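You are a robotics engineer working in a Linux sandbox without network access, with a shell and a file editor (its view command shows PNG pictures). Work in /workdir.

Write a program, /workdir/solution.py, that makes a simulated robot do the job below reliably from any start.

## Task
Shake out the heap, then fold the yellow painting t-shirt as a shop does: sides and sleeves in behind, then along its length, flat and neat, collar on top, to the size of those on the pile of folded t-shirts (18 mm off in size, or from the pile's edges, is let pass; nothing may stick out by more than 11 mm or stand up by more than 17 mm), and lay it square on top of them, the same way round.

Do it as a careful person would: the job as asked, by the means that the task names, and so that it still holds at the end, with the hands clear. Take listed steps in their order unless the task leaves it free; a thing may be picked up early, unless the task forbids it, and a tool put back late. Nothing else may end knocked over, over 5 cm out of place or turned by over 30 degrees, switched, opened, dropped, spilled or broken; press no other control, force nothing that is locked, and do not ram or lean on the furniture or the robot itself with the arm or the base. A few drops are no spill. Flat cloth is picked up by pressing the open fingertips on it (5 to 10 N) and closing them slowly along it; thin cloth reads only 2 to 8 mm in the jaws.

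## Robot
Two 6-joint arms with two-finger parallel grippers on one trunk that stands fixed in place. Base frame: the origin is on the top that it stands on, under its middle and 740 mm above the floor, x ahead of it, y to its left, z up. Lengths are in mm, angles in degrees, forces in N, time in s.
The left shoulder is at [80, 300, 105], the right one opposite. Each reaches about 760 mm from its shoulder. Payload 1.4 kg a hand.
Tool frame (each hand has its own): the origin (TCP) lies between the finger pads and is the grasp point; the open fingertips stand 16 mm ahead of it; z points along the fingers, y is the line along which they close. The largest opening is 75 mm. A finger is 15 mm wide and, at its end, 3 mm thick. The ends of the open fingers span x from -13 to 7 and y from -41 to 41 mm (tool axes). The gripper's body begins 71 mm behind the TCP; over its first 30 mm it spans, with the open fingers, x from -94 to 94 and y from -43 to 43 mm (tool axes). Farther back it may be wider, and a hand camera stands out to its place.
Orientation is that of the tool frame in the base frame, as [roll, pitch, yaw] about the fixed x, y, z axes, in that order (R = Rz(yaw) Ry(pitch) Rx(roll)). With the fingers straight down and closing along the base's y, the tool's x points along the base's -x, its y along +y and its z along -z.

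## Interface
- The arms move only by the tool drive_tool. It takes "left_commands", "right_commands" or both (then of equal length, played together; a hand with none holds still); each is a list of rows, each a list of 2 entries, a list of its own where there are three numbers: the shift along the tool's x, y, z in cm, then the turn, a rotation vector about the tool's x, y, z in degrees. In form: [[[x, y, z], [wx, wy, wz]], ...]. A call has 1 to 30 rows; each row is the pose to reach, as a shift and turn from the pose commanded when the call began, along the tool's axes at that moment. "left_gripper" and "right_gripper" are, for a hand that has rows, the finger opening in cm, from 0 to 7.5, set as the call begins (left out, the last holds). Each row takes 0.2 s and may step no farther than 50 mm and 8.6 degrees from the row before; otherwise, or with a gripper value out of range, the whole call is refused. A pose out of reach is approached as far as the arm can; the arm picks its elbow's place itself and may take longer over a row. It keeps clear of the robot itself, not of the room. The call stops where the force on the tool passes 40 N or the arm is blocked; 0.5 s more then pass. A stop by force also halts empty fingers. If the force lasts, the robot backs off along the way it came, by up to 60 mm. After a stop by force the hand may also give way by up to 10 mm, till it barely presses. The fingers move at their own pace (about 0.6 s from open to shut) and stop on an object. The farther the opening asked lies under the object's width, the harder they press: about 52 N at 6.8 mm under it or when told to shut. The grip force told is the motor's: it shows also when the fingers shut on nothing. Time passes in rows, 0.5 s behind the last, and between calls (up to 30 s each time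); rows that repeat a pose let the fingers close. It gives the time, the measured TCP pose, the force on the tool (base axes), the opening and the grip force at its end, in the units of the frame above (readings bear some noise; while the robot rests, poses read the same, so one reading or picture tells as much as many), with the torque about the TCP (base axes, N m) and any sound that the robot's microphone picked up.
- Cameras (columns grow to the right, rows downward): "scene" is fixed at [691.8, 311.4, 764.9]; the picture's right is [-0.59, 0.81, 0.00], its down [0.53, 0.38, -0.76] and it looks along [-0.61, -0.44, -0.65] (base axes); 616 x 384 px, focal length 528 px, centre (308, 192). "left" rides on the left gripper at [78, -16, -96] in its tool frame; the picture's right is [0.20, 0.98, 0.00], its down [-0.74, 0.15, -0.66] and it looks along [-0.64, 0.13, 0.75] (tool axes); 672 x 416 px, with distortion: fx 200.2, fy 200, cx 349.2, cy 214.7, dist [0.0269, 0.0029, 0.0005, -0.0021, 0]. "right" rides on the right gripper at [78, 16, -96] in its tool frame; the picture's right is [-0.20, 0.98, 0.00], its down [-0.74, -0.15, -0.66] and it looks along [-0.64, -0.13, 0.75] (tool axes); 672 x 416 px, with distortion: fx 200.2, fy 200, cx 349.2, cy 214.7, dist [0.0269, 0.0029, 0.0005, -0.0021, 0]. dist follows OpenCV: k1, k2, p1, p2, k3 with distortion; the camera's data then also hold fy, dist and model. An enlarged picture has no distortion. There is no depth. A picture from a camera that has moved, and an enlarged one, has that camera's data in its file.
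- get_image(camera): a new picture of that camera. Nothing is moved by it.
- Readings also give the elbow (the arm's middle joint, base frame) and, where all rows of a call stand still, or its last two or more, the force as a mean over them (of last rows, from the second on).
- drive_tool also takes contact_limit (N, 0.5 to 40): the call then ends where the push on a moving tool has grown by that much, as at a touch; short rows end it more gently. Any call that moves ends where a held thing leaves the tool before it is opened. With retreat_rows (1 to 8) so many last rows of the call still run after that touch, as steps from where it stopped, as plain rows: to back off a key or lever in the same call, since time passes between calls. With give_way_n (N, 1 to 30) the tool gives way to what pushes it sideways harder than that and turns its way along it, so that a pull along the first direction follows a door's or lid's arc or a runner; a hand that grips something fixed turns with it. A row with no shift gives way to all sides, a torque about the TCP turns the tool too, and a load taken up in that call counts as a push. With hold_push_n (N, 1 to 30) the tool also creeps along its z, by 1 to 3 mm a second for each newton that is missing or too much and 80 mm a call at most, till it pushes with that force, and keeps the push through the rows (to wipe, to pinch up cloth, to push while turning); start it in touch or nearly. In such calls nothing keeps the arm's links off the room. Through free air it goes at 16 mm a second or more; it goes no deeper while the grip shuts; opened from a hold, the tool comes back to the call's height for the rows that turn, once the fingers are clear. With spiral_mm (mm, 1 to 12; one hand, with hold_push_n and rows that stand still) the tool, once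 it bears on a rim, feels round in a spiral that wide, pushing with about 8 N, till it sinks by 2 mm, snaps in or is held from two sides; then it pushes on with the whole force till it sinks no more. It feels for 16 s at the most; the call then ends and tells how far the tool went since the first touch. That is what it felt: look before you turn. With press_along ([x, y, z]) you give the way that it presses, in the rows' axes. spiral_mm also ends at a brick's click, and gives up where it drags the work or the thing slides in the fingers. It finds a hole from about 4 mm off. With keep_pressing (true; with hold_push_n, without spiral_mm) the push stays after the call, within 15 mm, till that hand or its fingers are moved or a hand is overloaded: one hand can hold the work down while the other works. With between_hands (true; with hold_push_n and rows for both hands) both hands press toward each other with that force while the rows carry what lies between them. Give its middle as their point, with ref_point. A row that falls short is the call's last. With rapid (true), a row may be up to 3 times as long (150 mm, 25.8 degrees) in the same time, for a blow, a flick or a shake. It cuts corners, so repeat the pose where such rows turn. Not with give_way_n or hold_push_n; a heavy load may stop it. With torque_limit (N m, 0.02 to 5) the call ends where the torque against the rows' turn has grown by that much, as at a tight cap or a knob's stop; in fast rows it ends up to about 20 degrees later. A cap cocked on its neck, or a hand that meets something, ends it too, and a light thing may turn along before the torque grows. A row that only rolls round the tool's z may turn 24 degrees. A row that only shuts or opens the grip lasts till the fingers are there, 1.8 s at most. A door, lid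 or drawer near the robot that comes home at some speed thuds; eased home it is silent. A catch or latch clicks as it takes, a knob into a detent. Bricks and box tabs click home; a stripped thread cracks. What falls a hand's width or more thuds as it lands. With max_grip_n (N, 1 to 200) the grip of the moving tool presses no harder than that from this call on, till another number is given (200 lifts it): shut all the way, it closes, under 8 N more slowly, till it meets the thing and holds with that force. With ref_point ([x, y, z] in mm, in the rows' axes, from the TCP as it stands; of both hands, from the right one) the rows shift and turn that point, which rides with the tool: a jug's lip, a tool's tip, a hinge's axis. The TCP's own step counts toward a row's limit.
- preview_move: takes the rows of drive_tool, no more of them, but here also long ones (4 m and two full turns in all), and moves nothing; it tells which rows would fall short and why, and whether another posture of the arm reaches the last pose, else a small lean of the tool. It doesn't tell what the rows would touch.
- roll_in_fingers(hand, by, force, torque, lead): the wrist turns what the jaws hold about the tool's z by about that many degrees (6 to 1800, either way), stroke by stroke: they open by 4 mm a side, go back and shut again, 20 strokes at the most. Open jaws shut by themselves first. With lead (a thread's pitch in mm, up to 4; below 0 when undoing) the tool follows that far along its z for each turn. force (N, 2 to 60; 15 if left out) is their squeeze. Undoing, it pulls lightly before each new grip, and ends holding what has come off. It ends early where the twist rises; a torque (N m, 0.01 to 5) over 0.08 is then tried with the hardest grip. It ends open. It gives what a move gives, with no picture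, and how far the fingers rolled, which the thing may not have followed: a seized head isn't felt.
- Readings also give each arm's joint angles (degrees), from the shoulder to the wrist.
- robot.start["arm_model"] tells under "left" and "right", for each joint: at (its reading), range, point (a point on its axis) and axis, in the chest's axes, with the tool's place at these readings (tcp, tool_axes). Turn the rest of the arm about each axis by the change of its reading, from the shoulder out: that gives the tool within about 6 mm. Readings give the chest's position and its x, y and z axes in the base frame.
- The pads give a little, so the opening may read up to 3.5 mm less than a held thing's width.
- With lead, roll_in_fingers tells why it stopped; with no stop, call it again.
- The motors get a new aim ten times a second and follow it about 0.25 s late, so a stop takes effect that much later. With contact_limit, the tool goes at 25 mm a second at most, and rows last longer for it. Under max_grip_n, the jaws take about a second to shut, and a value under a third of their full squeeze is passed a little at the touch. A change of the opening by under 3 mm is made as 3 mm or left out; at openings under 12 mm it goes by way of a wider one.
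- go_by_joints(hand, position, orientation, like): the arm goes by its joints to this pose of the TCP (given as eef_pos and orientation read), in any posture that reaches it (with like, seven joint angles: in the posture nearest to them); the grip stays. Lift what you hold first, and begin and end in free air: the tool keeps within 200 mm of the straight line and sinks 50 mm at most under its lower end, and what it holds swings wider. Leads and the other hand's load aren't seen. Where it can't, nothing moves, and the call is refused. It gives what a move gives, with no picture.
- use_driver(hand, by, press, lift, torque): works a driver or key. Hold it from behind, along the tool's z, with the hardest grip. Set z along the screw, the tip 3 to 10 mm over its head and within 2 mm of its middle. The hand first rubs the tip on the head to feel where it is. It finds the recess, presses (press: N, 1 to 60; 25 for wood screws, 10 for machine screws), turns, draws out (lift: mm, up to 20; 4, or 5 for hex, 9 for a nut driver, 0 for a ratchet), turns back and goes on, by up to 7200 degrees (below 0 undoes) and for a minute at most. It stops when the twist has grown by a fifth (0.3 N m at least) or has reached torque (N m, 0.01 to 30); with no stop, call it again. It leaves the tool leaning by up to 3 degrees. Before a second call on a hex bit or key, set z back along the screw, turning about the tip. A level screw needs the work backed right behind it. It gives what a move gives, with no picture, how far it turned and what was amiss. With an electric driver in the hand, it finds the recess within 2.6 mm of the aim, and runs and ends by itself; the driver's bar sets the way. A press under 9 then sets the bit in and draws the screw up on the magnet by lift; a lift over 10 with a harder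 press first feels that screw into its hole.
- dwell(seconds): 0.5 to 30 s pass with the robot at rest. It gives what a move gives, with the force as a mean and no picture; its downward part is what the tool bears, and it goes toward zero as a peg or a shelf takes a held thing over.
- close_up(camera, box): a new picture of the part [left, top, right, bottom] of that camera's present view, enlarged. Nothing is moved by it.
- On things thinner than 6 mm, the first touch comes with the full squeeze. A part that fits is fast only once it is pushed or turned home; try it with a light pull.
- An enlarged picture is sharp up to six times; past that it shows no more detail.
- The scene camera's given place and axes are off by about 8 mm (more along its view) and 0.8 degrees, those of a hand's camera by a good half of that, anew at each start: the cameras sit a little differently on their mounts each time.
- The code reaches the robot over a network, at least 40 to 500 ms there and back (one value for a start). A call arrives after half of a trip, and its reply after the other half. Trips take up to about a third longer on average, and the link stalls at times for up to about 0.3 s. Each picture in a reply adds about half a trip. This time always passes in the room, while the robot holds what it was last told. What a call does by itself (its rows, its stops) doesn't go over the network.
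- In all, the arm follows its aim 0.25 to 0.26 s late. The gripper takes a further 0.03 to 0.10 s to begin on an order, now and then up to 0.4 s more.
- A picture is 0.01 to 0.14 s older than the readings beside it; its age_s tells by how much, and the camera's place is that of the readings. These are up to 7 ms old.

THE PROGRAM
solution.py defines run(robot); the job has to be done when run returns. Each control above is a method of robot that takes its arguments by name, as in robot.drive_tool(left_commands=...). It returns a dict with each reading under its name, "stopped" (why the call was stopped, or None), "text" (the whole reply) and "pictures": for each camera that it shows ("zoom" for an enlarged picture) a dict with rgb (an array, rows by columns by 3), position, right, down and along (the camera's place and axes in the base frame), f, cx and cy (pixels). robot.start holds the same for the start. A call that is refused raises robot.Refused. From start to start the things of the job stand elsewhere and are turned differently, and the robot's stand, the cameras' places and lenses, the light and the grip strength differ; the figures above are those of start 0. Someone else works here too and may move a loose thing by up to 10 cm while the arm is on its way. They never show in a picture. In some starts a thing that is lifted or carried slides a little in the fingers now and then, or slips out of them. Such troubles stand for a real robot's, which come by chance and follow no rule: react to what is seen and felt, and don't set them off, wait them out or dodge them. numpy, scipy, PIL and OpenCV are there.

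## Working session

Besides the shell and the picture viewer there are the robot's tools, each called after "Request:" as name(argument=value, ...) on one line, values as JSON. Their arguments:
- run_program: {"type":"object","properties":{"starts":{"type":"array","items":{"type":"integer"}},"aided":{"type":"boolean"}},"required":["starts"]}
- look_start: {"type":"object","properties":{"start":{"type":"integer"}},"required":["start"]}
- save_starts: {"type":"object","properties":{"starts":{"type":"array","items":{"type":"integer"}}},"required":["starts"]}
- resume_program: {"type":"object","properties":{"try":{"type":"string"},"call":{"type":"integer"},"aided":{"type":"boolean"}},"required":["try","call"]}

Start 0 reads:
clock: 0.0
left_eef_pos: [397.1, 298.0, 133.8]
left_orientation: [-179.9, -0.2, -179.9]
left_ft_force: [-0.7, 0.2, 0.9]
left_torque: [-0.02, 0.01, -0.01]
left_opening: 75.0
left_finger_force: 0.0
left_joint angles: [0.2, 25.0, 0.0, 72.1, 83.2, 89.9, 0.4]
left_elbow: [191.9, 299.0, 343.8]
right_eef_pos: [396.9, -298.1, 131.6]
right_orientation: [179.9, -0.2, 179.8]
right_ft_force: [-0.1, 0.6, 0.7]
right_torque: [0.02, 0.01, 0.01]
right_opening: 75.0
right_finger_force: 0.1
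right_joint angles: [0.2, 24.9, 0.0, 72.7, 82.6, 89.9, 0.4]
right_elbow: [190.9, -300.0, 345.1]
chest position: [-0.1, -0.0, 105.1]
chest axes: [[1.0, 0.0, 0.0], [0.0, 1.0, 0.0], [0.0, 0.0, 1.0]]
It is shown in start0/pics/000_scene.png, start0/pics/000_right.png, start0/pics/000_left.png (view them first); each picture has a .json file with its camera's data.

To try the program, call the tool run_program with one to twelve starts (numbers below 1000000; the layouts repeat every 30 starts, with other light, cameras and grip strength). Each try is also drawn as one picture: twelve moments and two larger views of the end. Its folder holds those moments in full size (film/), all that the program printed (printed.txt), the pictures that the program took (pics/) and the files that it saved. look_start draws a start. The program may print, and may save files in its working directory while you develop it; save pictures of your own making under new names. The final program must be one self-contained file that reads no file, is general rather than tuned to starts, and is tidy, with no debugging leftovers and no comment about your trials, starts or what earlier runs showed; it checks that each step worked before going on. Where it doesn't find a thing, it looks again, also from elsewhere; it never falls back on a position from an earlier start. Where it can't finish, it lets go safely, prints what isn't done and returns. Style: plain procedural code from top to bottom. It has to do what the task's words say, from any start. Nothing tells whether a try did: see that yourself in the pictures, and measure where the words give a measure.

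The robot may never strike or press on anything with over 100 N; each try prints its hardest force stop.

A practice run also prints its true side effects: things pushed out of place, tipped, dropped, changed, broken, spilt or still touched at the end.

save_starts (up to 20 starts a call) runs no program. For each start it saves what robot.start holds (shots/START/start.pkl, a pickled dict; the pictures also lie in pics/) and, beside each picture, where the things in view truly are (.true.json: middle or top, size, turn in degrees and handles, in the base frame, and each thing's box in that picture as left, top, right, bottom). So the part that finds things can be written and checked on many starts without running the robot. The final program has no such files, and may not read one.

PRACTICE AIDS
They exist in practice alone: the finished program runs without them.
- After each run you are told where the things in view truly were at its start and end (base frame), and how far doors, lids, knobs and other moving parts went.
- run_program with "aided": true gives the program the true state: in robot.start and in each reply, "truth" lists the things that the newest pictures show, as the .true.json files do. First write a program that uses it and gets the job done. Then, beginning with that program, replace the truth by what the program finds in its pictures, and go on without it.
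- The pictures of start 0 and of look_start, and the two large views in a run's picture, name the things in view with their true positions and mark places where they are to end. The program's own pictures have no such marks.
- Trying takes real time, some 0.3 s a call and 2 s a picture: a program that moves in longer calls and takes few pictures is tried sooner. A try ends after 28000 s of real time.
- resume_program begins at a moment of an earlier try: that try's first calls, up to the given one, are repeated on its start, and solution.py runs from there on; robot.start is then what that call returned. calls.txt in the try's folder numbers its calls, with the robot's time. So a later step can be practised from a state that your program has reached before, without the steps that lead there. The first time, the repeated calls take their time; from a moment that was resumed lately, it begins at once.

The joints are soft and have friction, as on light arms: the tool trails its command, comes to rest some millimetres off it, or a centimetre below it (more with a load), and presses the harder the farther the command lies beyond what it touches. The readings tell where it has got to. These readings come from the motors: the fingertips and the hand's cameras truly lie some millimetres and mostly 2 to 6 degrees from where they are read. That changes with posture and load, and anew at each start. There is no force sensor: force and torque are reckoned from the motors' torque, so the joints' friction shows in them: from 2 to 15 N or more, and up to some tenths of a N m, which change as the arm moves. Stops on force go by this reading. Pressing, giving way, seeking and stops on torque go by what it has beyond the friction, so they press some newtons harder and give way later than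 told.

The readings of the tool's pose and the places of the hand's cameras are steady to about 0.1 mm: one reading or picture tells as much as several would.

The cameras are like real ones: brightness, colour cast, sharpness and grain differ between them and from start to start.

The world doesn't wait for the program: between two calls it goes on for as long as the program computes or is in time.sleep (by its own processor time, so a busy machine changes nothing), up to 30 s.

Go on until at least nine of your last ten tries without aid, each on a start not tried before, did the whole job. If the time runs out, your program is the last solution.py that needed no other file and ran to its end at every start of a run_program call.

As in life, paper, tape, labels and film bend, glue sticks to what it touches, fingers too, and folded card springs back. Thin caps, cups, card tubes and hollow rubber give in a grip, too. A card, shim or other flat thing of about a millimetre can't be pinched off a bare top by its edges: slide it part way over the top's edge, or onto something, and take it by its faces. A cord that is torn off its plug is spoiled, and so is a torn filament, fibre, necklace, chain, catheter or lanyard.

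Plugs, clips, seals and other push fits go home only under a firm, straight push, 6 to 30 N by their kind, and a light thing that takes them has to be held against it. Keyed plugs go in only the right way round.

```bash
cd /workdir; ls -laR . | head -50; cat start0/pics/*.json; nproc; free -g; python3 -V; pip list 2>/dev/null
```

```text
.:
total 16
drwxr-xr-x  4 agent agent 4096 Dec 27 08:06 .
drwxr-xr-x 22 root  root  4096 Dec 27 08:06 ..
drwxr-xr-x  2 agent agent 4096 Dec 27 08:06 pics
drwxr-xr-x  3 agent agent 4096 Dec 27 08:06 start0

./pics:
total 8
drwxr-xr-x 2 agent agent 4096 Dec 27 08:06 .
drwxr-xr-x 4 agent agent 4096 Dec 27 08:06 ..

./start0:
total 12
drwxr-xr-x 3 agent agent 4096 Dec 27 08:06 .
drwxr-xr-x 4 agent agent 4096 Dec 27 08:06 ..
drwxr-xr-x 2 agent agent 4096 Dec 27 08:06 pics

./start0/pics:
total 1028
drwxr-xr-x 2 agent agent   4096 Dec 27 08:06 .
drwxr-xr-x 3 agent agent   4096 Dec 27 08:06 ..
-rw-r--r-- 1 agent agent    274 Jan  1  1970 000_left.json
-rw-r--r-- 1 agent agent 324189 Jan  1  1970 000_left.png
-rw-r--r-- 1 agent agent    275 Jan  1  1970 000_right.json
-rw-r--r-- 1 agent agent 364662 Jan  1  1970 000_right.png
-rw-r--r-- 1 agent agent    193 Jan  1  1970 000_scene.json
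-rw-r--r-- 1 agent agent 332815 Jan  1  1970 000_scene.png
{"position": [318.0, 281.1, 231.4], "right": [-0.2058, 0.9786, -0.0024], "down": [0.7401, 0.1573, 0.6538], "along": [0.6402, 0.1328, -0.7566], "f": 200.2, "cx": 349.2, "cy": 214.7, "fy": 200.0, "dist": [0.0269, 0.0029, 0.0005, -0.0021, 0], "model": "radial", "age_s": 0.097}{"position": [320.0, -282.1, 227.6], "right": [0.2064, 0.9785, 0.0003], "down": [0.7398, -0.1563, 0.6544], "along": [0.6403, -0.1348, -0.7561], "f": 200.2, "cx": 349.2, "cy": 214.7, "fy": 200.0, "dist": [0.0269, 0.0029, 0.0005, -0.0021, 0], "model": "radial", "age_s": 0.083}{"position": [691.8, 311.4, 764.9], "right": [-0.5871, 0.8095, 0.0], "down": [0.5295, 0.384, -0.7564], "along": [-0.6123, -0.4441, -0.6541], "f": 527.5, "cx": 308.0, "cy": 192.0, "age_s": 0.08}2
               total        used        free      shared  buff/cache   available
Mem:               3           0           3           0           0           3
Swap:              0           0           0
Python 3.13.15
```

View /workdir/start0/pics/000_scene.png

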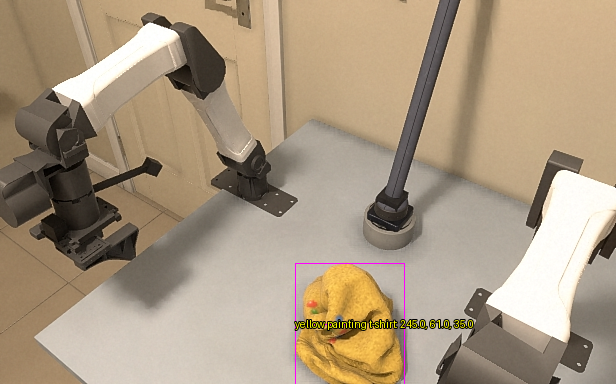

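View /workdir/start0/pics/000_right.png

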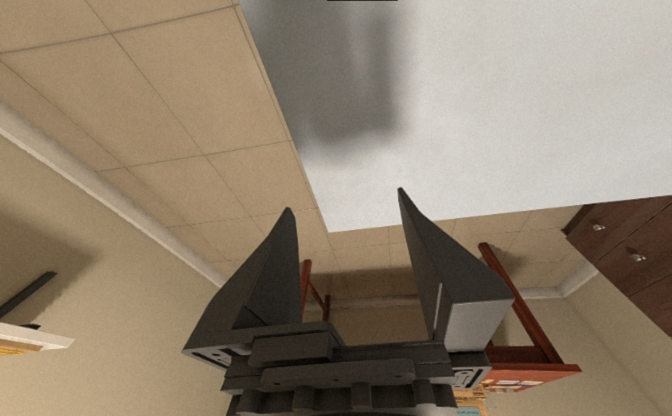

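View /workdir/start0/pics/000_left.png

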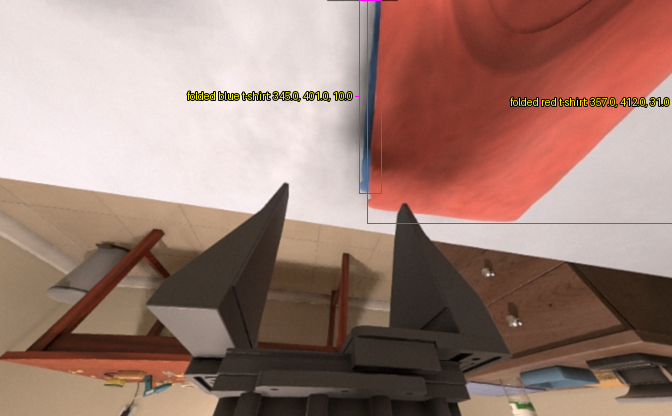

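Request:
save_starts(starts=[0,1,2,3,4,5,6,7,8,9,10,11,12,13,14,15,16,17,18,19])

```text
shots/0: start.pkl, pics/000_scene.true.json, pics/000_right.true.json, pics/000_left.true.json
shots/1: start.pkl, pics/000_scene.true.json, pics/000_right.true.json, pics/000_left.true.json
shots/2: start.pkl, pics/000_scene.true.json, pics/000_right.true.json, pics/000_left.true.json
shots/3: start.pkl, pics/000_scene.true.json, pics/000_right.true.json, pics/000_left.true.json
shots/4: start.pkl, pics/000_scene.true.json, pics/000_right.true.json, pics/000_left.true.json
shots/5: start.pkl, pics/000_scene.true.json, pics/000_right.true.json, pics/000_left.true.json
shots/6: start.pkl, pics/000_scene.true.json, pics/000_right.true.json, pics/000_left.true.json
shots/7: start.pkl, pics/000_scene.true.json, pics/000_right.true.json, pics/000_left.true.json
shots/8: start.pkl, pics/000_scene.true.json, pics/000_right.true.json, pics/000_left.true.json
shots/9: start.pkl, pics/000_scene.true.json, pics/000_right.true.json, pics/000_left.true.json
shots/10: start.pkl, pics/000_scene.true.json, pics/000_right.true.json, pics/000_left.true.json
shots/11: start.pkl, pics/000_scene.true.json, pics/000_right.true.json, pics/000_left.true.json
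shots/12: start.pkl, pics/000_scene.true.json, pics/000_right.true.json, pics/000_left.true.json
shots/13: start.pkl, pics/000_scene.true.json, pics/000_right.true.json, pics/000_left.true.json
shots/14: start.pkl, pics/000_scene.true.json, pics/000_right.true.json, pics/000_left.true.json
shots/15: start.pkl, pics/000_scene.true.json, pics/000_right.true.json, pics/000_left.true.json
shots/16: start.pkl, pics/000_scene.true.json, pics/000_right.true.json, pics/000_left.true.json
shots/17: start.pkl, pics/000_scene.true.json, pics/000_right.true.json, pics/000_left.true.json
shots/18: start.pkl, pics/000_scene.true.json, pics/000_right.true.json, pics/000_left.true.json
shots/19: start.pkl, pics/000_scene.true.json, pics/000_right.true.json, pics/000_left.true.json
```

Request:
look_start(start=1)

```text
clock: 0.0
left_eef_pos: [398.6, 297.8, 131.6]
left_orientation: [-179.8, 0.2, -179.9]
left_ft_force: [-1.1, -0.4, 0.7]
left_torque: [-0.01, 0.0, 0.0]
left_opening: 75.0
left_finger_force: 0.0
left_joint angles: [0.2, 24.9, 0.0, 72.7, 82.3, 89.8, 0.3]
left_elbow: [190.8, 299.0, 344.9]
right_eef_pos: [396.9, -297.7, 130.8]
right_orientation: [179.6, -0.3, 180.0]
right_ft_force: [-0.3, 0.4, -0.8]
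right_torque: [0.01, -0.03, -0.03]
right_opening: 75.0
right_finger_force: 0.1
right_joint angles: [0.2, 24.9, 0.0, 72.8, 82.5, 89.6, 0.2]
right_elbow: [190.9, -300.0, 343.9]
chest position: [0.0, -0.0, 104.8]
chest axes: [[1.0, 0.0, 0.0], [0.0, 1.0, 0.0], [0.0, 0.0, 1.0]]
pictures: runs/002_start1/pics/000_scene.png, runs/002_start1/pics/000_right.png, runs/002_start1/pics/000_left.png
```

Request:
save_starts(starts=[20,21,22,23,24,25,26,27,28,29])

```text
shots/20: start.pkl, pics/000_scene.true.json, pics/000_right.true.json, pics/000_left.true.json
shots/21: start.pkl, pics/000_scene.true.json, pics/000_right.true.json, pics/000_left.true.json
shots/22: start.pkl, pics/000_scene.true.json, pics/000_right.true.json, pics/000_left.true.json
shots/23: start.pkl, pics/000_scene.true.json, pics/000_right.true.json, pics/000_left.true.json
shots/24: start.pkl, pics/000_scene.true.json, pics/000_right.true.json, pics/000_left.true.json
shots/25: start.pkl, pics/000_scene.true.json, pics/000_right.true.json, pics/000_left.true.json
shots/26: start.pkl, pics/000_scene.true.json, pics/000_right.true.json, pics/000_left.true.json
shots/27: start.pkl, pics/000_scene.true.json, pics/000_right.true.json, pics/000_left.true.json
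shots/28: start.pkl, pics/000_scene.true.json, pics/000_right.true.json, pics/000_left.true.json
shots/29: start.pkl, pics/000_scene.true.json, pics/000_right.true.json, pics/000_left.true.json
```

```bash
cd /workdir; ls -R shots/0 runs; for f in shots/0/pics/*.true.json; do echo $f; cat $f; echo; done; python3 -c "
import pickle
d=pickle.load(open('shots/0/start.pkl','rb'))
for k,v in d.items():
    if k=='pictures':
        for c,p in v.items(): print(c,{kk:(vv if kk!='rgb' else vv.shape) for kk,vv in p.items()})
    else: print(k,':',v)
"; python3 -c "import numpy,scipy,cv2,PIL;print(numpy.__version__,scipy.__version__,cv2.__version__,PIL.__version__)"; python3 -c "import matplotlib"; python3 -c "import mujoco"; which gcc g++ cc clang
```

```text
runs:
002_start1

runs/002_start1:
pics

runs/002_start1/pics:
000_left.json
000_left.png
000_right.json
000_right.png
000_scene.json
000_scene.png

shots/0:
pics
start.pkl

shots/0/pics:
000_left.json
000_left.png
000_left.true.json
000_right.json
000_right.png
000_right.true.json
000_scene.json
000_scene.png
000_scene.true.json
shots/0/pics/000_left.true.json
{"time_s": 0.0, "things": [{"name": "yellow painting t-shirt", "centre": [245.0, 61.0, 35.0], "corners": [[330.0, 23.0, 10.0], [313.0, 170.0, 4.0], [145.0, 90.0, 6.0], [179.0, -37.0, 10.0]], "top_z": 128.0, "own_corners": [[250.0, 142.0, 2.0], [268.0, 66.0, 1.0], [147.0, 44.0, 1.0], [318.0, 122.0, 3.0]], "lies_open": 0.17, "neck": [192.0, -30.0, 2.0]}, {"name": "folded red t-shirt", "centre": [357.0, 412.0, 31.0], "size": [215.0, 244.0, 21.0], "yaw": 97.0, "tilt": 0, "foot_top_z": [21.0, 41.0], "box": [367, -22, 732, 223]}, {"name": "folded blue t-shirt", "centre": [345.0, 401.0, 10.0], "size": [215.0, 244.0, 21.0], "yaw": 95.0, "tilt": 0, "foot_top_z": [-2.0, 22.0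], "box": [359, 0, 381, 193]}]}
shots/0/pics/000_right.true.json
{"time_s": 0.0, "things": [{"name": "yellow painting t-shirt", "centre": [245.0, 61.0, 35.0], "corners": [[330.0, 23.0, 10.0], [313.0, 170.0, 4.0], [145.0, 90.0, 6.0], [179.0, -37.0, 10.0]], "top_z": 128.0, "own_corners": [[250.0, 142.0, 2.0], [268.0, 66.0, 1.0], [147.0, 44.0, 1.0], [318.0, 122.0, 3.0]], "lies_open": 0.17, "neck": [192.0, -30.0, 2.0]}, {"name": "folded red t-shirt", "centre": [357.0, 412.0, 31.0], "size": [215.0, 244.0, 21.0], "yaw": 97.0, "tilt": 0, "foot_top_z": [21.0, 41.0]}, {"name": "folded blue t-shirt", "centre": [345.0, 401.0, 10.0], "size": [215.0, 244.0, 21.0], "yaw": 95.0, "tilt": 0, "foot_top_z": [-2.0, 22.0]}]}
shots/0/pics/000_scene.true.json
{"time_s": 0.0, "things": [{"name": "yellow painting t-shirt", "centre": [245.0, 61.0, 35.0], "corners": [[330.0, 23.0, 10.0], [313.0, 170.0, 4.0], [145.0, 90.0, 6.0], [179.0, -37.0, 10.0]], "top_z": 128.0, "own_corners": [[250.0, 142.0, 2.0], [268.0, 66.0, 1.0], [147.0, 44.0, 1.0], [318.0, 122.0, 3.0]], "lies_open": 0.17, "neck": [192.0, -30.0, 2.0], "box": [295, 263, 404, 384]}, {"name": "folded red t-shirt", "centre": [357.0, 412.0, 31.0], "size": [215.0, 244.0, 21.0], "yaw": 97.0, "tilt": 0, "foot_top_z": [21.0, 41.0]}, {"name": "folded blue t-shirt", "centre": [345.0, 401.0, 10.0], "size": [215.0, 244.0, 21.0], "yaw": 95.0, "tilt": 0, "foot_top_z": [-2.0, 22.0]}]}
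stopped : None
text : clock: 0.0
left_eef_pos: [397.1, 298.0, 133.8]
left_orientation: [-179.9, -0.2, -179.9]
left_ft_force: [-0.7, 0.2, 0.9]
left_torque: [-0.02, 0.01, -0.01]
left_opening: 75.0
left_finger_force: 0.0
left_joint angles: [0.2, 25.0, 0.0, 72.1, 83.2, 89.9, 0.4]
left_elbow: [191.9, 299.0, 343.8]
right_eef_pos: [396.9, -298.1, 131.6]
right_orientation: [179.9, -0.2, 179.8]
right_ft_force: [-0.1, 0.6, 0.7]
right_torque: [0.02, 0.01, 0.01]
right_opening: 75.0
right_finger_force: 0.1
right_joint angles: [0.2, 24.9, 0.0, 72.7, 82.6, 89.9, 0.4]
right_elbow: [190.9, -300.0, 345.1]
chest position: [-0.1, -0.0, 105.1]
chest axes: [[1.0, 0.0, 0.0], [0.0, 1.0, 0.0], [0.0, 0.0, 1.0]]
clock : 0.0
left_eef_pos : [397.1, 298.0, 133.8]
left_orientation : [-179.9, -0.2, -179.9]
left_ft_force : [-0.7, 0.2, 0.9]
left_torque : [-0.02, 0.01, -0.01]
left_opening : 75.0
left_finger_force : 0.0
left_joint angles : [0.2, 25.0, 0.0, 72.1, 83.2, 89.9, 0.4]
left_elbow : [191.9, 299.0, 343.8]
right_eef_pos : [396.9, -298.1, 131.6]
right_orientation : [179.9, -0.2, 179.8]
right_ft_force : [-0.1, 0.6, 0.7]
right_torque : [0.02, 0.01, 0.01]
right_opening : 75.0
right_finger_force : 0.1
right_joint angles : [0.2, 24.9, 0.0, 72.7, 82.6, 89.9, 0.4]
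right_elbow : [190.9, -300.0, 345.1]
chest position : [-0.1, -0.0, 105.1]
chest axes : [[1.0, 0.0, 0.0], [0.0, 1.0, 0.0], [0.0, 0.0, 1.0]]
scene {'position': array([691.8, 311.4, 764.9]), 'right': array([-0.5871,  0.8095,  0.    ]), 'down': array([ 0.5295,  0.384 , -0.7564]), 'along': array([-0.6123, -0.4441, -0.6541]), 'f': 527.5, 'cx': 308.0, 'cy': 192.0, 'age_s': 0.08, 'rgb': (384, 616, 3)}
right {'position': array([ 320. , -282.1,  227.6]), 'right': array([2.064e-01, 9.785e-01, 3.000e-04]), 'down': array([ 0.7398, -0.1563,  0.6544]), 'along': array([ 0.6403, -0.1348, -0.7561]), 'f': 200.2, 'cx': 349.2, 'cy': 214.7, 'fy': 200.0, 'dist': array([ 0.0269,  0.0029,  0.0005, -0.0021,  0.    ]), 'model': 'radial', 'age_s': 0.083, 'rgb': (416, 672, 3)}
left {'position': array([318. , 281.1, 231.4]), 'right': array([-0.2058,  0.9786, -0.0024]), 'down': array([0.7401, 0.1573, 0.6538]), 'along': array([ 0.6402,  0.1328, -0.7566]), 'f': 200.2, 'cx': 349.2, 'cy': 214.7, 'fy': 200.0, 'dist': array([ 0.0269,  0.0029,  0.0005, -0.0021,  0.    ]), 'model': 'radial', 'age_s': 0.097, 'rgb': (416, 672, 3)}
arm_model : {'left': {'at': [0.24, 25.0, 0.0, 72.05, 83.17, 89.86, 0.39], 'range': [[-148.0, 173.0], [-88.0, 118.0], [0.0, 0.0], [2.0, 175.0], [-88.0, 88.0], [2.0, 178.0], [-118.0, 118.0]], 'point': [[60.0, 300.0, -40.9], [80.0, 299.9, 0.0], [80.0, 299.9, 0.0], [191.6, 299.4, 239.3], [442.1, 298.4, 268.7], [481.3, 298.2, 194.6], [441.7, 298.3, 159.4]], 'axis': [[0.0, 0.0, -1.0], [0.0042, 1.0, 0.0], [0.0, 0.0, 0.0], [0.0042, 1.0, 0.0], [0.0042, 1.0, 0.0], [1.0, -0.0042, -0.0039], [0.0039, 0.0024, 1.0]], 'slides': [False, False, False, False, False, False, False], 'tcp': [397.2, 297.9, 28.6], 'tool_axes': [[-1.0, -0.0026, 0.0039], [-0.0026, 1.0, -0.0023], [-0.0039, -0.0024, -1.0]]}, 'right':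 {'at': [0.18, 24.87, 0.0, 72.7, 82.63, 89.9, 0.41], 'range': [[-148.0, 173.0], [-88.0, 118.0], [0.0, 0.0], [2.0, 175.0], [-88.0, 88.0], [2.0, 178.0], [-118.0, 118.0]], 'point': [[60.0, -300.0, -40.9], [80.0, -299.9, 0.0], [80.0, -299.9, 0.0], [191.0, -299.6, 239.5], [441.8, -298.8, 266.7], [481.0, -298.7, 192.6], [441.4, -298.7, 157.4]], 'axis': [[0.0, 0.0, 1.0], [-0.0031, 1.0, 0.0], [0.0, 0.0, 0.0], [-0.0031, 1.0, 0.0], [-0.0031, 1.0, 0.0], [-1.0, -0.0031, 0.0036], [-0.0036, 0.0017, -1.0]], 'slides': [False, False, False, False, False, False, False], 'tcp': [396.9, -298.3, 26.6], 'tool_axes': [[-1.0, 0.004, 0.0036], [0.004, 1.0, 0.0017], [-0.0036, 0.0017, -1.0]]}}
2.3.5 1.16.1 4.12.0 12.3.0Traceback (most recent call last):
  File "<string>", line 1, in <module>
    import matplotlib
ModuleNotFoundError: No module named 'matplotlib'
which: no gcc in (/usr/local/sbin:/usr/local/bin:/usr/sbin:/usr/bin:/sbin:/bin)
which: no g++ in (/usr/local/sbin:/usr/local/bin:/usr/sbin:/usr/bin:/sbin:/bin)
which: no cc in (/usr/local/sbin:/usr/local/bin:/usr/sbin:/usr/bin:/sbin:/bin)
which: no clang in (/usr/local/sbin:/usr/local/bin:/usr/sbin:/usr/bin:/sbin:/bin)
```

```bash
cd /workdir; mkdir -p tools view; python3 - <<'E'
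import pickle,json,numpy as np,cv2
for s in range(30):
    d=pickle.load(open(f'shots/{s}/start.pkl','rb'))
    t=json.load(open(f'shots/{s}/pics/000_scene.true.json'))['things']
    p=d['pictures']['scene']
    print(s,'cam',p['position'],p['along'],p['f'],p['rgb'].shape,'L',d['left_eef_pos'],'chest',d['chest position'])
    for th in t:
        if 'size' in th: print('    ',th['name'],th['centre'],th['size'],th['yaw'],th['foot_top_z'],th.get('box'))
        else: print('    ',{k:v for k,v in th.items() if k not in('corners',)})
for k in range(3):
    rows=[]
    for s in range(10*k,10*k+10):
        d=pickle.load(open(f'shots/{s}/start.pkl','rb'))
        im=cv2.resize(d['pictures']['scene']['rgb'],(616,384)).copy()
        cv2.putText(im,str(s),(5,25),0,0.8,(255,0,0),2)
        rows.append(im)
    rows+= [rows[0]*0]*2
    M=np.vstack([np.hstack(rows[i*3:i*3+3]) for i in range(4)])
    cv2.imwrite(f'view/scenes{k}.png',M[:,:,::-1])
E
```

```text
0 cam [691.8 311.4 764.9] [-0.6123 -0.4441 -0.6541] 527.5 (384, 616, 3) L [397.1, 298.0, 133.8] chest [-0.1, -0.0, 105.1]
     {'name': 'yellow painting t-shirt', 'centre': [245.0, 61.0, 35.0], 'top_z': 128.0, 'own_corners': [[250.0, 142.0, 2.0], [268.0, 66.0, 1.0], [147.0, 44.0, 1.0], [318.0, 122.0, 3.0]], 'lies_open': 0.17, 'neck': [192.0, -30.0, 2.0], 'box': [295, 263, 404, 384]}
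     folded red t-shirt [357.0, 412.0, 31.0] [215.0, 244.0, 21.0] 97.0 [21.0, 41.0] None
     folded blue t-shirt [345.0, 401.0, 10.0] [215.0, 244.0, 21.0] 95.0 [-2.0, 22.0] None
1 cam [ -40.7 -642.1  643.4] [ 0.3567  0.767  -0.5333] 527.5 (384, 616, 3) L [398.6, 297.8, 131.6] chest [0.0, -0.0, 104.8]
     {'name': 'yellow painting t-shirt', 'centre': [225.0, 79.0, 35.0], 'top_z': 127.0, 'own_corners': [[220.0, -2.0, 2.0], [202.0, 74.0, 1.0], [323.0, 96.0, 1.0], [152.0, 18.0, 3.0]], 'lies_open': 0.17, 'neck': [278.0, 170.0, 2.0], 'box': [229, 198, 319, 313]}
     folded red t-shirt [322.0, 417.0, 31.0] [215.0, 244.0, 21.0] 98.0 [21.0, 41.0] [209, 135, 322, 195]
     folded blue t-shirt [310.0, 406.0, 10.0] [215.0, 244.0, 21.0] 95.0 [-2.0, 22.0] [210, 165, 321, 204]
2 cam [ 709.6 -143.6  816.9] [-0.6663  0.2361 -0.7074] 527.5 (384, 616, 3) L [398.6, 298.2, 132.6] chest [0.0, -0.1, 104.8]
     {'name': 'yellow painting t-shirt', 'centre': [245.0, 61.0, 35.0], 'top_z': 128.0, 'own_corners': [[250.0, 142.0, 2.0], [268.0, 66.0, 1.0], [147.0, 44.0, 1.0], [318.0, 122.0, 3.0]], 'lies_open': 0.17, 'neck': [192.0, -30.0, 2.0], 'box': [266, 259, 405, 367]}
     folded red t-shirt [346.0, 387.0, 31.0] [215.0, 244.0, 21.0] 86.0 [21.0, 41.0] [451, 247, 616, 373]
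     folded blue t-shirt [337.0, 388.0, 10.0] [215.0, 244.0, 21.0] 83.0 [-2.0, 22.0] [445, 266, 604, 375]
3 cam [ 116.3 -573.2  782.5] [ 0.1216  0.6666 -0.7354] 527.5 (384, 616, 3) L [399.6, 297.8, 113.6] chest [0.1, 0.1, 105.1]
     {'name': 'yellow painting t-shirt', 'centre': [225.0, 79.0, 35.0], 'top_z': 127.0, 'own_corners': [[220.0, -2.0, 2.0], [202.0, 74.0, 1.0], [323.0, 96.0, 1.0], [152.0, 18.0, 3.0]], 'lies_open': 0.17, 'neck': [278.0, 170.0, 2.0], 'box': [255, 149, 346, 265]}
     folded red t-shirt [324.0, 383.0, 31.0] [215.0, 244.0, 21.0] 83.0 [21.0, 41.0] [269, 68, 375, 131]
     folded blue t-shirt [315.0, 387.0, 10.0] [215.0, 244.0, 21.0] 80.0 [-2.0, 22.0] [268, 93, 371, 140]
4 cam [-75.4 621.7 653.9] [ 0.3926 -0.724  -0.5672] 527.5 (384, 616, 3) L [396.5, 298.1, 131.8] chest [0.2, 0.0, 105.1]
     {'name': 'yellow painting t-shirt', 'centre': [225.0, 79.0, 35.0], 'top_z': 127.0, 'own_corners': [[220.0, -2.0, 2.0], [202.0, 74.0, 1.0], [323.0, 96.0, 1.0], [152.0, 18.0, 3.0]], 'lies_open': 0.17, 'neck': [278.0, 170.0, 2.0], 'box': [224, 245, 360, 347]}
     folded red t-shirt [377.0, 358.0, 31.0] [215.0, 244.0, 21.0] 81.0 [21.0, 41.0] [0, 312, 198, 384]
     folded blue t-shirt [368.0, 362.0, 10.0] [215.0, 244.0, 21.0] 79.0 [-2.0, 22.0] [194, 375, 205, 384]
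5 cam [ -67.3  688.4 1109.8] [ 0.26   -0.5665 -0.782 ] 527.5 (384, 616, 3) L [399.2, 297.4, 117.5] chest [-0.1, -0.2, 105.1]
     {'name': 'yellow painting t-shirt', 'centre': [225.0, 79.0, 35.0], 'top_z': 127.0, 'own_corners': [[220.0, -2.0, 2.0], [202.0, 74.0, 1.0], [323.0, 96.0, 1.0], [152.0, 18.0, 3.0]], 'lies_open': 0.17, 'neck': [278.0, 170.0, 2.0], 'box': [285, 217, 352, 286]}
     folded red t-shirt [380.0, 424.0, 31.0] [215.0, 244.0, 21.0] 89.0 [21.0, 41.0] [100, 293, 239, 384]
     folded blue t-shirt [371.0, 422.0, 10.0] [215.0, 244.0, 21.0] 86.0 [-2.0, 22.0] [164, 295, 244, 384]
6 cam [  72.7 -514.   827.7] [ 0.1837  0.5988 -0.7796] 527.5 (384, 616, 3) L [399.1, 298.0, 120.6] chest [0.0, 0.1, 105.1]
     {'name': 'yellow painting t-shirt', 'centre': [225.0, 79.0, 35.0], 'top_z': 127.0, 'own_corners': [[220.0, -2.0, 2.0], [202.0, 74.0, 1.0], [323.0, 96.0, 1.0], [152.0, 18.0, 3.0]], 'lies_open': 0.17, 'neck': [278.0, 170.0, 2.0], 'box': [247, 153, 349, 268]}
     folded red t-shirt [323.0, 410.0, 31.0] [215.0, 244.0, 21.0] 82.0 [21.0, 41.0] [243, 54, 349, 122]
     folded blue t-shirt [314.0, 414.0, 10.0] [215.0, 244.0, 21.0] 79.0 [-2.0, 22.0] [243, 81, 345, 130]
7 cam [ 785.1 -125.   749.2] [-0.7426  0.2107 -0.6358] 527.5 (384, 616, 3) L [399.3, 297.7, 119.5] chest [0.0, -0.0, 105.0]
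     {'name': 'yellow painting t-shirt', 'centre': [245.0, 61.0, 35.0], 'top_z': 128.0, 'own_corners': [[250.0, 142.0, 2.0], [268.0, 66.0, 1.0], [147.0, 44.0, 1.0], [318.0, 122.0, 3.0]], 'lies_open': 0.17, 'neck': [192.0, -30.0, 2.0], 'box': [269, 258, 406, 367]}
     folded red t-shirt [367.0, 352.0, 31.0] [215.0, 244.0, 21.0] 87.0 [21.0, 41.0] [444, 273, 616, 384]
     folded blue t-shirt [358.0, 352.0, 10.0] [215.0, 244.0, 21.0] 84.0 [-2.0, 22.0] [438, 291, 607, 384]
8 cam [ -70.5 -583.8  704.5] [ 0.3971  0.6939 -0.6007] 527.5 (384, 616, 3) L [396.7, 297.7, 131.9] chest [0.0, 0.1, 105.0]
     {'name': 'yellow painting t-shirt', 'centre': [225.0, 79.0, 35.0], 'top_z': 127.0, 'own_corners': [[220.0, -2.0, 2.0], [202.0, 74.0, 1.0], [323.0, 96.0, 1.0], [152.0, 18.0, 3.0]], 'lies_open': 0.17, 'neck': [278.0, 170.0, 2.0], 'box': [226, 190, 329, 307]}
     folded red t-shirt [331.0, 463.0, 31.0] [215.0, 244.0, 21.0] 91.0 [21.0, 41.0] [188, 107, 299, 170]
     folded blue t-shirt [322.0, 458.0, 10.0] [215.0, 244.0, 21.0] 89.0 [-2.0, 22.0] [189, 139, 298, 179]
9 cam [-118.8  563.3  703.3] [ 0.4456 -0.6453 -0.6205] 527.5 (384, 616, 3) L [399.9, 297.8, 119.9] chest [0.0, -0.1, 105.0]
     {'name': 'yellow painting t-shirt', 'centre': [225.0, 79.0, 35.0], 'top_z': 127.0, 'own_corners': [[220.0, -2.0, 2.0], [202.0, 74.0, 1.0], [323.0, 96.0, 1.0], [152.0, 18.0, 3.0]], 'lies_open': 0.17, 'neck': [278.0, 170.0, 2.0], 'box': [255, 237, 372, 340]}
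     folded red t-shirt [368.0, 426.0, 31.0] [215.0, 244.0, 21.0] 94.0 [21.0, 41.0] [0, 322, 173, 384]
     folded blue t-shirt [357.0, 419.0, 10.0] [215.0, 244.0, 21.0] 92.0 [-2.0, 22.0] [171, 377, 180, 384]
10 cam [ -17.  -484.7  850.1] [ 0.273   0.5266 -0.8051] 527.5 (384, 616, 3) L [398.1, 297.6, 132.1] chest [0.0, 0.1, 105.1]
     {'name': 'yellow painting t-shirt', 'centre': [245.0, 61.0, 35.0], 'top_z': 128.0, 'own_corners': [[250.0, 142.0, 2.0], [268.0, 66.0, 1.0], [147.0, 44.0, 1.0], [318.0, 122.0, 3.0]], 'lies_open': 0.17, 'neck': [192.0, -30.0, 2.0], 'box': [243, 150, 343, 253]}
     folded red t-shirt [310.0, 400.0, 31.0] [215.0, 244.0, 21.0] 100.0 [21.0, 41.0] [193, 38, 314, 125]
     folded blue t-shirt [298.0, 388.0, 10.0] [215.0, 244.0, 21.0] 97.0 [-2.0, 22.0] [194, 83, 313, 134]
11 cam [ 112.7 -696.6 1133.9] [ 0.0808  0.5662 -0.8203] 527.5 (384, 616, 3) L [396.8, 297.3, 131.5] chest [0.1, -0.0, 105.1]
     {'name': 'yellow painting t-shirt', 'centre': [225.0, 79.0, 35.0], 'top_z': 127.0, 'own_corners': [[220.0, -2.0, 2.0], [202.0, 74.0, 1.0], [323.0, 96.0, 1.0], [152.0, 18.0, 3.0]], 'lies_open': 0.17, 'neck': [278.0, 170.0, 2.0], 'box': [269, 153, 347, 235]}
     folded red t-shirt [336.0, 338.0, 31.0] [215.0, 244.0, 21.0] 88.0 [21.0, 41.0] [287, 85, 373, 144]
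     folded blue t-shirt [327.0, 337.0, 10.0] [215.0, 244.0, 21.0] 86.0 [-2.0, 22.0] [287, 108, 369, 150]
12 cam [682.4  98.3 847.8] [-0.5656 -0.3196 -0.7603] 527.5 (384, 616, 3) L [398.8, 297.8, 130.8] chest [0.0, -0.1, 104.8]
     {'name': 'yellow painting t-shirt', 'centre': [245.0, 61.0, 35.0], 'top_z': 128.0, 'own_corners': [[250.0, 142.0, 2.0], [268.0, 66.0, 1.0], [147.0, 44.0, 1.0], [318.0, 122.0, 3.0]], 'lies_open': 0.17, 'neck': [192.0, -30.0, 2.0], 'box': [366, 273, 475, 384]}
     folded red t-shirt [330.0, 361.0, 31.0] [215.0, 244.0, 21.0] 79.0 [21.0, 41.0] [549, 376, 579, 384]
     folded blue t-shirt [321.0, 365.0, 10.0] [215.0, 244.0, 21.0] 76.0 [-2.0, 22.0] [545, 376, 564, 384]
13 cam [ -94.  -604.6  665.4] [ 0.4307  0.7174 -0.5476] 527.5 (384, 616, 3) L [398.1, 297.6, 132.2] chest [-0.1, 0.0, 105.1]
     {'name': 'yellow painting t-shirt', 'centre': [225.0, 79.0, 35.0], 'top_z': 127.0, 'own_corners': [[220.0, -2.0, 2.0], [202.0, 74.0, 1.0], [323.0, 96.0, 1.0], [152.0, 18.0, 3.0]], 'lies_open': 0.17, 'neck': [278.0, 170.0, 2.0], 'box': [213, 190, 316, 306]}
     folded red t-shirt [368.0, 339.0, 31.0] [215.0, 244.0, 21.0] 77.0 [21.0, 41.0] [213, 136, 323, 195]
     folded blue t-shirt [358.0, 341.0, 10.0] [215.0, 244.0, 21.0] 75.0 [-2.0, 22.0] [212, 163, 320, 205]
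14 cam [178.2 958.9 886.2] [ 0.0109 -0.8113 -0.5846] 527.5 (384, 616, 3) L [398.2, 297.6, 132.6] chest [0.1, -0.1, 105.0]
     {'name': 'yellow painting t-shirt', 'centre': [245.0, 61.0, 35.0], 'top_z': 128.0, 'own_corners': [[250.0, 142.0, 2.0], [268.0, 66.0, 1.0], [147.0, 44.0, 1.0], [318.0, 122.0, 3.0]], 'lies_open': 0.17, 'neck': [192.0, -30.0, 2.0], 'box': [248, 220, 326, 306]}
     folded red t-shirt [336.0, 415.0, 31.0] [215.0, 244.0, 21.0] 93.0 [21.0, 41.0] [168, 350, 294, 384]
     folded blue t-shirt [325.0, 409.0, 10.0] [215.0, 244.0, 21.0] 91.0 [-2.0, 22.0] [284, 357, 298, 384]
15 cam [  57.3 -642.7  684.7] [ 0.2177  0.7658 -0.6051] 527.5 (384, 616, 3) L [398.6, 297.7, 125.8] chest [-0.1, -0.1, 105.0]
     {'name': 'yellow painting t-shirt', 'centre': [225.0, 79.0, 35.0], 'top_z': 127.0, 'own_corners': [[220.0, -2.0, 2.0], [202.0, 74.0, 1.0], [323.0, 96.0, 1.0], [152.0, 18.0, 3.0]], 'lies_open': 0.17, 'neck': [278.0, 170.0, 2.0], 'box': [237, 177, 323, 291]}
     folded red t-shirt [329.0, 342.0, 31.0] [215.0, 244.0, 21.0] 117.0 [21.0, 41.0] [241, 116, 363, 184]
     folded blue t-shirt [322.0, 334.0, 10.0] [215.0, 244.0, 21.0] 114.0 [-2.0, 22.0] [241, 154, 359, 190]
16 cam [835.3  -8.8 695.4] [-0.8103 -0.0984 -0.5777] 527.5 (384, 616, 3) L [397.7, 297.9, 131.3] chest [-0.0, -0.1, 105.0]
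     {'name': 'yellow painting t-shirt', 'centre': [245.0, 61.0, 35.0], 'top_z': 128.0, 'own_corners': [[250.0, 142.0, 2.0], [268.0, 66.0, 1.0], [147.0, 44.0, 1.0], [318.0, 122.0, 3.0]], 'lies_open': 0.17, 'neck': [192.0, -30.0, 2.0], 'box': [336, 252, 467, 374]}
     folded red t-shirt [325.0, 445.0, 31.0] [215.0, 244.0, 21.0] 74.0 [21.0, 41.0] [588, 303, 616, 356]
     folded blue t-shirt [316.0, 446.0, 10.0] [215.0, 244.0, 21.0] 71.0 [-2.0, 22.0] [582, 307, 597, 355]
17 cam [ 906.5 -718.9  780.7] [-0.6078  0.5824 -0.5398] 527.5 (384, 616, 3) L [399.0, 298.0, 123.0] chest [-0.0, -0.0, 104.9]
     {'name': 'yellow painting t-shirt', 'centre': [225.0, 79.0, 35.0], 'top_z': 127.0, 'own_corners': [[220.0, -2.0, 2.0], [202.0, 74.0, 1.0], [323.0, 96.0, 1.0], [152.0, 18.0, 3.0]], 'lies_open': 0.17, 'neck': [278.0, 170.0, 2.0], 'box': [313, 184, 393, 258]}
     folded red t-shirt [357.0, 429.0, 31.0] [215.0, 244.0, 21.0] 94.0 [21.0, 41.0] [417, 167, 526, 225]
     folded blue t-shirt [345.0, 421.0, 10.0] [215.0, 244.0, 21.0] 92.0 [-2.0, 22.0] [413, 194, 521, 232]
18 cam [ 662.9 -144.3  854.8] [-0.6168  0.2357 -0.751 ] 527.5 (384, 616, 3) L [397.3, 298.0, 131.7] chest [-0.1, 0.1, 104.9]
     {'name': 'yellow painting t-shirt', 'centre': [245.0, 61.0, 35.0], 'top_z': 128.0, 'own_corners': [[250.0, 142.0, 2.0], [268.0, 66.0, 1.0], [147.0, 44.0, 1.0], [318.0, 122.0, 3.0]], 'lies_open': 0.17, 'neck': [192.0, -30.0, 2.0], 'box': [272, 260, 409, 366]}
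     folded red t-shirt [343.0, 411.0, 31.0] [215.0, 244.0, 21.0] 83.0 [21.0, 41.0] [465, 236, 609, 360]
     folded blue t-shirt [334.0, 415.0, 10.0] [215.0, 244.0, 21.0] 80.0 [-2.0, 22.0] [459, 253, 609, 362]
19 cam [788.4 249.9 692.8] [-0.7168 -0.3929 -0.5761] 527.5 (384, 616, 3) L [396.9, 297.7, 131.6] chest [-0.1, -0.1, 105.0]
     {'name': 'yellow painting t-shirt', 'centre': [245.0, 61.0, 35.0], 'top_z': 128.0, 'own_corners': [[250.0, 142.0, 2.0], [268.0, 66.0, 1.0], [147.0, 44.0, 1.0], [318.0, 122.0, 3.0]], 'lies_open': 0.17, 'neck': [192.0, -30.0, 2.0], 'box': [313, 272, 427, 384]}
     folded red t-shirt [339.0, 429.0, 31.0] [215.0, 244.0, 21.0] 84.0 [21.0, 41.0] None
     folded blue t-shirt [329.0, 431.0, 10.0] [215.0, 244.0, 21.0] 82.0 [-2.0, 22.0] None
20 cam [956.2 410.7 978.9] [-0.6511 -0.4043 -0.6424] 527.5 (384, 616, 3) L [398.0, 297.9, 131.3] chest [0.2, 0.0, 105.2]
     {'name': 'yellow painting t-shirt', 'centre': [245.0, 61.0, 35.0], 'top_z': 128.0, 'own_corners': [[250.0, 142.0, 2.0], [268.0, 66.0, 1.0], [147.0, 44.0, 1.0], [318.0, 122.0, 3.0]], 'lies_open': 0.17, 'neck': [192.0, -30.0, 2.0], 'box': [298, 237, 375, 329]}
     folded red t-shirt [378.0, 331.0, 31.0] [215.0, 244.0, 21.0] 86.0 [21.0, 41.0] [363, 334, 491, 384]
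     folded blue t-shirt [368.0, 331.0, 10.0] [215.0, 244.0, 21.0] 84.0 [-2.0, 22.0] [360, 363, 373, 384]
21 cam [ -51.8 -573.1  732.3] [ 0.3698  0.6778 -0.6355] 527.5 (384, 616, 3) L [399.6, 297.8, 117.9] chest [-0.0, -0.1, 105.1]
     {'name': 'yellow painting t-shirt', 'centre': [225.0, 79.0, 35.0], 'top_z': 127.0, 'own_corners': [[220.0, -2.0, 2.0], [202.0, 74.0, 1.0], [323.0, 96.0, 1.0], [152.0, 18.0, 3.0]], 'lies_open': 0.17, 'neck': [278.0, 170.0, 2.0], 'box': [224, 191, 325, 306]}
     folded red t-shirt [379.0, 379.0, 31.0] [215.0, 244.0, 21.0] 79.0 [21.0, 41.0] [224, 115, 330, 178]
     folded blue t-shirt [370.0, 383.0, 10.0] [215.0, 244.0, 21.0] 76.0 [-2.0, 22.0] [223, 144, 328, 186]
22 cam [  36.3 -656.6  643.4] [ 0.2527  0.7931 -0.5542] 527.5 (384, 616, 3) L [398.6, 297.5, 131.1] chest [0.1, 0.1, 105.0]
     {'name': 'yellow painting t-shirt', 'centre': [225.0, 79.0, 35.0], 'top_z': 127.0, 'own_corners': [[220.0, -2.0, 2.0], [202.0, 74.0, 1.0], [323.0, 96.0, 1.0], [152.0, 18.0, 3.0]], 'lies_open': 0.17, 'neck': [278.0, 170.0, 2.0], 'box': [244, 189, 323, 301]}
     folded red t-shirt [334.0, 450.0, 31.0] [215.0, 244.0, 21.0] 69.0 [21.0, 41.0] [243, 124, 342, 168]
     folded blue t-shirt [324.0, 448.0, 10.0] [215.0, 244.0, 21.0] 67.0 [-2.0, 22.0] [240, 143, 336, 176]
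23 cam [ 46.3 504.3 828.9] [ 0.2145 -0.5741 -0.7902] 527.5 (384, 616, 3) L [399.4, 297.8, 122.0] chest [-0.0, 0.0, 105.0]
     {'name': 'yellow painting t-shirt', 'centre': [225.0, 79.0, 35.0], 'top_z': 127.0, 'own_corners': [[220.0, -2.0, 2.0], [202.0, 74.0, 1.0], [323.0, 96.0, 1.0], [152.0, 18.0, 3.0]], 'lies_open': 0.17, 'neck': [278.0, 170.0, 2.0], 'box': [269, 211, 365, 306]}
     folded red t-shirt [359.0, 364.0, 31.0] [215.0, 244.0, 21.0] 111.0 [21.0, 41.0] [75, 323, 235, 384]
     folded blue t-shirt [350.0, 353.0, 10.0] [215.0, 244.0, 21.0] 108.0 [-2.0, 22.0] [231, 343, 242, 384]
24 cam [829.2 174.3 677.3] [-0.7694 -0.3089 -0.5592] 527.5 (384, 616, 3) L [399.0, 297.4, 119.9] chest [0.2, 0.1, 105.0]
     {'name': 'yellow painting t-shirt', 'centre': [245.0, 61.0, 35.0], 'top_z': 128.0, 'own_corners': [[250.0, 142.0, 2.0], [268.0, 66.0, 1.0], [147.0, 44.0, 1.0], [318.0, 122.0, 3.0]], 'lies_open': 0.17, 'neck': [192.0, -30.0, 2.0], 'box': [312, 263, 431, 384]}
     folded red t-shirt [375.0, 373.0, 31.0] [215.0, 244.0, 21.0] 90.0 [21.0, 41.0] None
     folded blue t-shirt [366.0, 370.0, 10.0] [215.0, 244.0, 21.0] 87.0 [-2.0, 22.0] None
25 cam [-85.1 495.3 785.7] [ 0.4063 -0.5696 -0.7145] 527.5 (384, 616, 3) L [397.4, 297.9, 131.6] chest [-0.1, 0.0, 105.0]
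     {'name': 'yellow painting t-shirt', 'centre': [225.0, 79.0, 35.0], 'top_z': 127.0, 'own_corners': [[220.0, -2.0, 2.0], [202.0, 74.0, 1.0], [323.0, 96.0, 1.0], [152.0, 18.0, 3.0]], 'lies_open': 0.17, 'neck': [278.0, 170.0, 2.0], 'box': [255, 241, 372, 343]}
     folded red t-shirt [333.0, 325.0, 31.0] [215.0, 244.0, 21.0] 74.0 [21.0, 41.0] [65, 294, 235, 384]
     folded blue t-shirt [323.0, 325.0, 10.0] [215.0, 244.0, 21.0] 71.0 [-2.0, 22.0] None
26 cam [780.5 197.3 726.5] [-0.7124 -0.3388 -0.6145] 527.5 (384, 616, 3) L [398.4, 297.6, 131.6] chest [-0.1, -0.0, 105.0]
     {'name': 'yellow painting t-shirt', 'centre': [245.0, 61.0, 35.0], 'top_z': 128.0, 'own_corners': [[250.0, 142.0, 2.0], [268.0, 66.0, 1.0], [147.0, 44.0, 1.0], [318.0, 122.0, 3.0]], 'lies_open': 0.17, 'neck': [192.0, -30.0, 2.0], 'box': [332, 257, 444, 384]}
     folded red t-shirt [390.0, 431.0, 31.0] [215.0, 244.0, 21.0] 99.0 [21.0, 41.0] None
     folded blue t-shirt [378.0, 419.0, 10.0] [215.0, 244.0, 21.0] 96.0 [-2.0, 22.0] None
27 cam [  61.2 -577.1  764.7] [ 0.2044  0.6807 -0.7034] 527.5 (384, 616, 3) L [398.5, 298.0, 125.4] chest [0.0, -0.0, 105.2]
     {'name': 'yellow painting t-shirt', 'centre': [225.0, 79.0, 35.0], 'top_z': 127.0, 'own_corners': [[220.0, -2.0, 2.0], [202.0, 74.0, 1.0], [323.0, 96.0, 1.0], [152.0, 18.0, 3.0]], 'lies_open': 0.17, 'neck': [278.0, 170.0, 2.0], 'box': [240, 164, 329, 278]}
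     folded red t-shirt [368.0, 417.0, 31.0] [215.0, 244.0, 21.0] 107.0 [21.0, 41.0] [254, 71, 370, 143]
     folded blue t-shirt [359.0, 404.0, 10.0] [215.0, 244.0, 21.0] 104.0 [-2.0, 22.0] [254, 106, 368, 152]
28 cam [-115.4 -596.9  660.2] [ 0.4605  0.7074 -0.5363] 527.5 (384, 616, 3) L [398.8, 297.6, 132.0] chest [-0.1, 0.1, 105.0]
     {'name': 'yellow painting t-shirt', 'centre': [225.0, 79.0, 35.0], 'top_z': 127.0, 'own_corners': [[220.0, -2.0, 2.0], [202.0, 74.0, 1.0], [323.0, 96.0, 1.0], [152.0, 18.0, 3.0]], 'lies_open': 0.17, 'neck': [278.0, 170.0, 2.0], 'box': [213, 203, 317, 321]}
     folded red t-shirt [393.0, 401.0, 31.0] [215.0, 244.0, 21.0] 96.0 [21.0, 41.0] [202, 132, 317, 195]
     folded blue t-shirt [381.0, 392.0, 10.0] [215.0, 244.0, 21.0] 93.0 [-2.0, 22.0] [203, 165, 317, 204]
29 cam [ 709.3 -167.4  810. ] [-0.7063  0.0954 -0.7014] 527.5 (384, 616, 3) L [398.3, 298.0, 133.2] chest [-0.1, 0.0, 104.9]
     {'name': 'yellow painting t-shirt', 'centre': [245.0, 61.0, 35.0], 'top_z': 128.0, 'own_corners': [[250.0, 142.0, 2.0], [268.0, 66.0, 1.0], [147.0, 44.0, 1.0], [318.0, 122.0, 3.0]], 'lies_open': 0.17, 'neck': [192.0, -30.0, 2.0], 'box': [340, 259, 476, 369]}
     folded red t-shirt [334.0, 375.0, 31.0] [215.0, 244.0, 21.0] 106.0 [21.0, 41.0] [513, 269, 616, 384]
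     folded blue t-shirt [325.0, 362.0, 10.0] [215.0, 244.0, 21.0] 104.0 [-2.0, 22.0] [506, 277, 584, 384]
```

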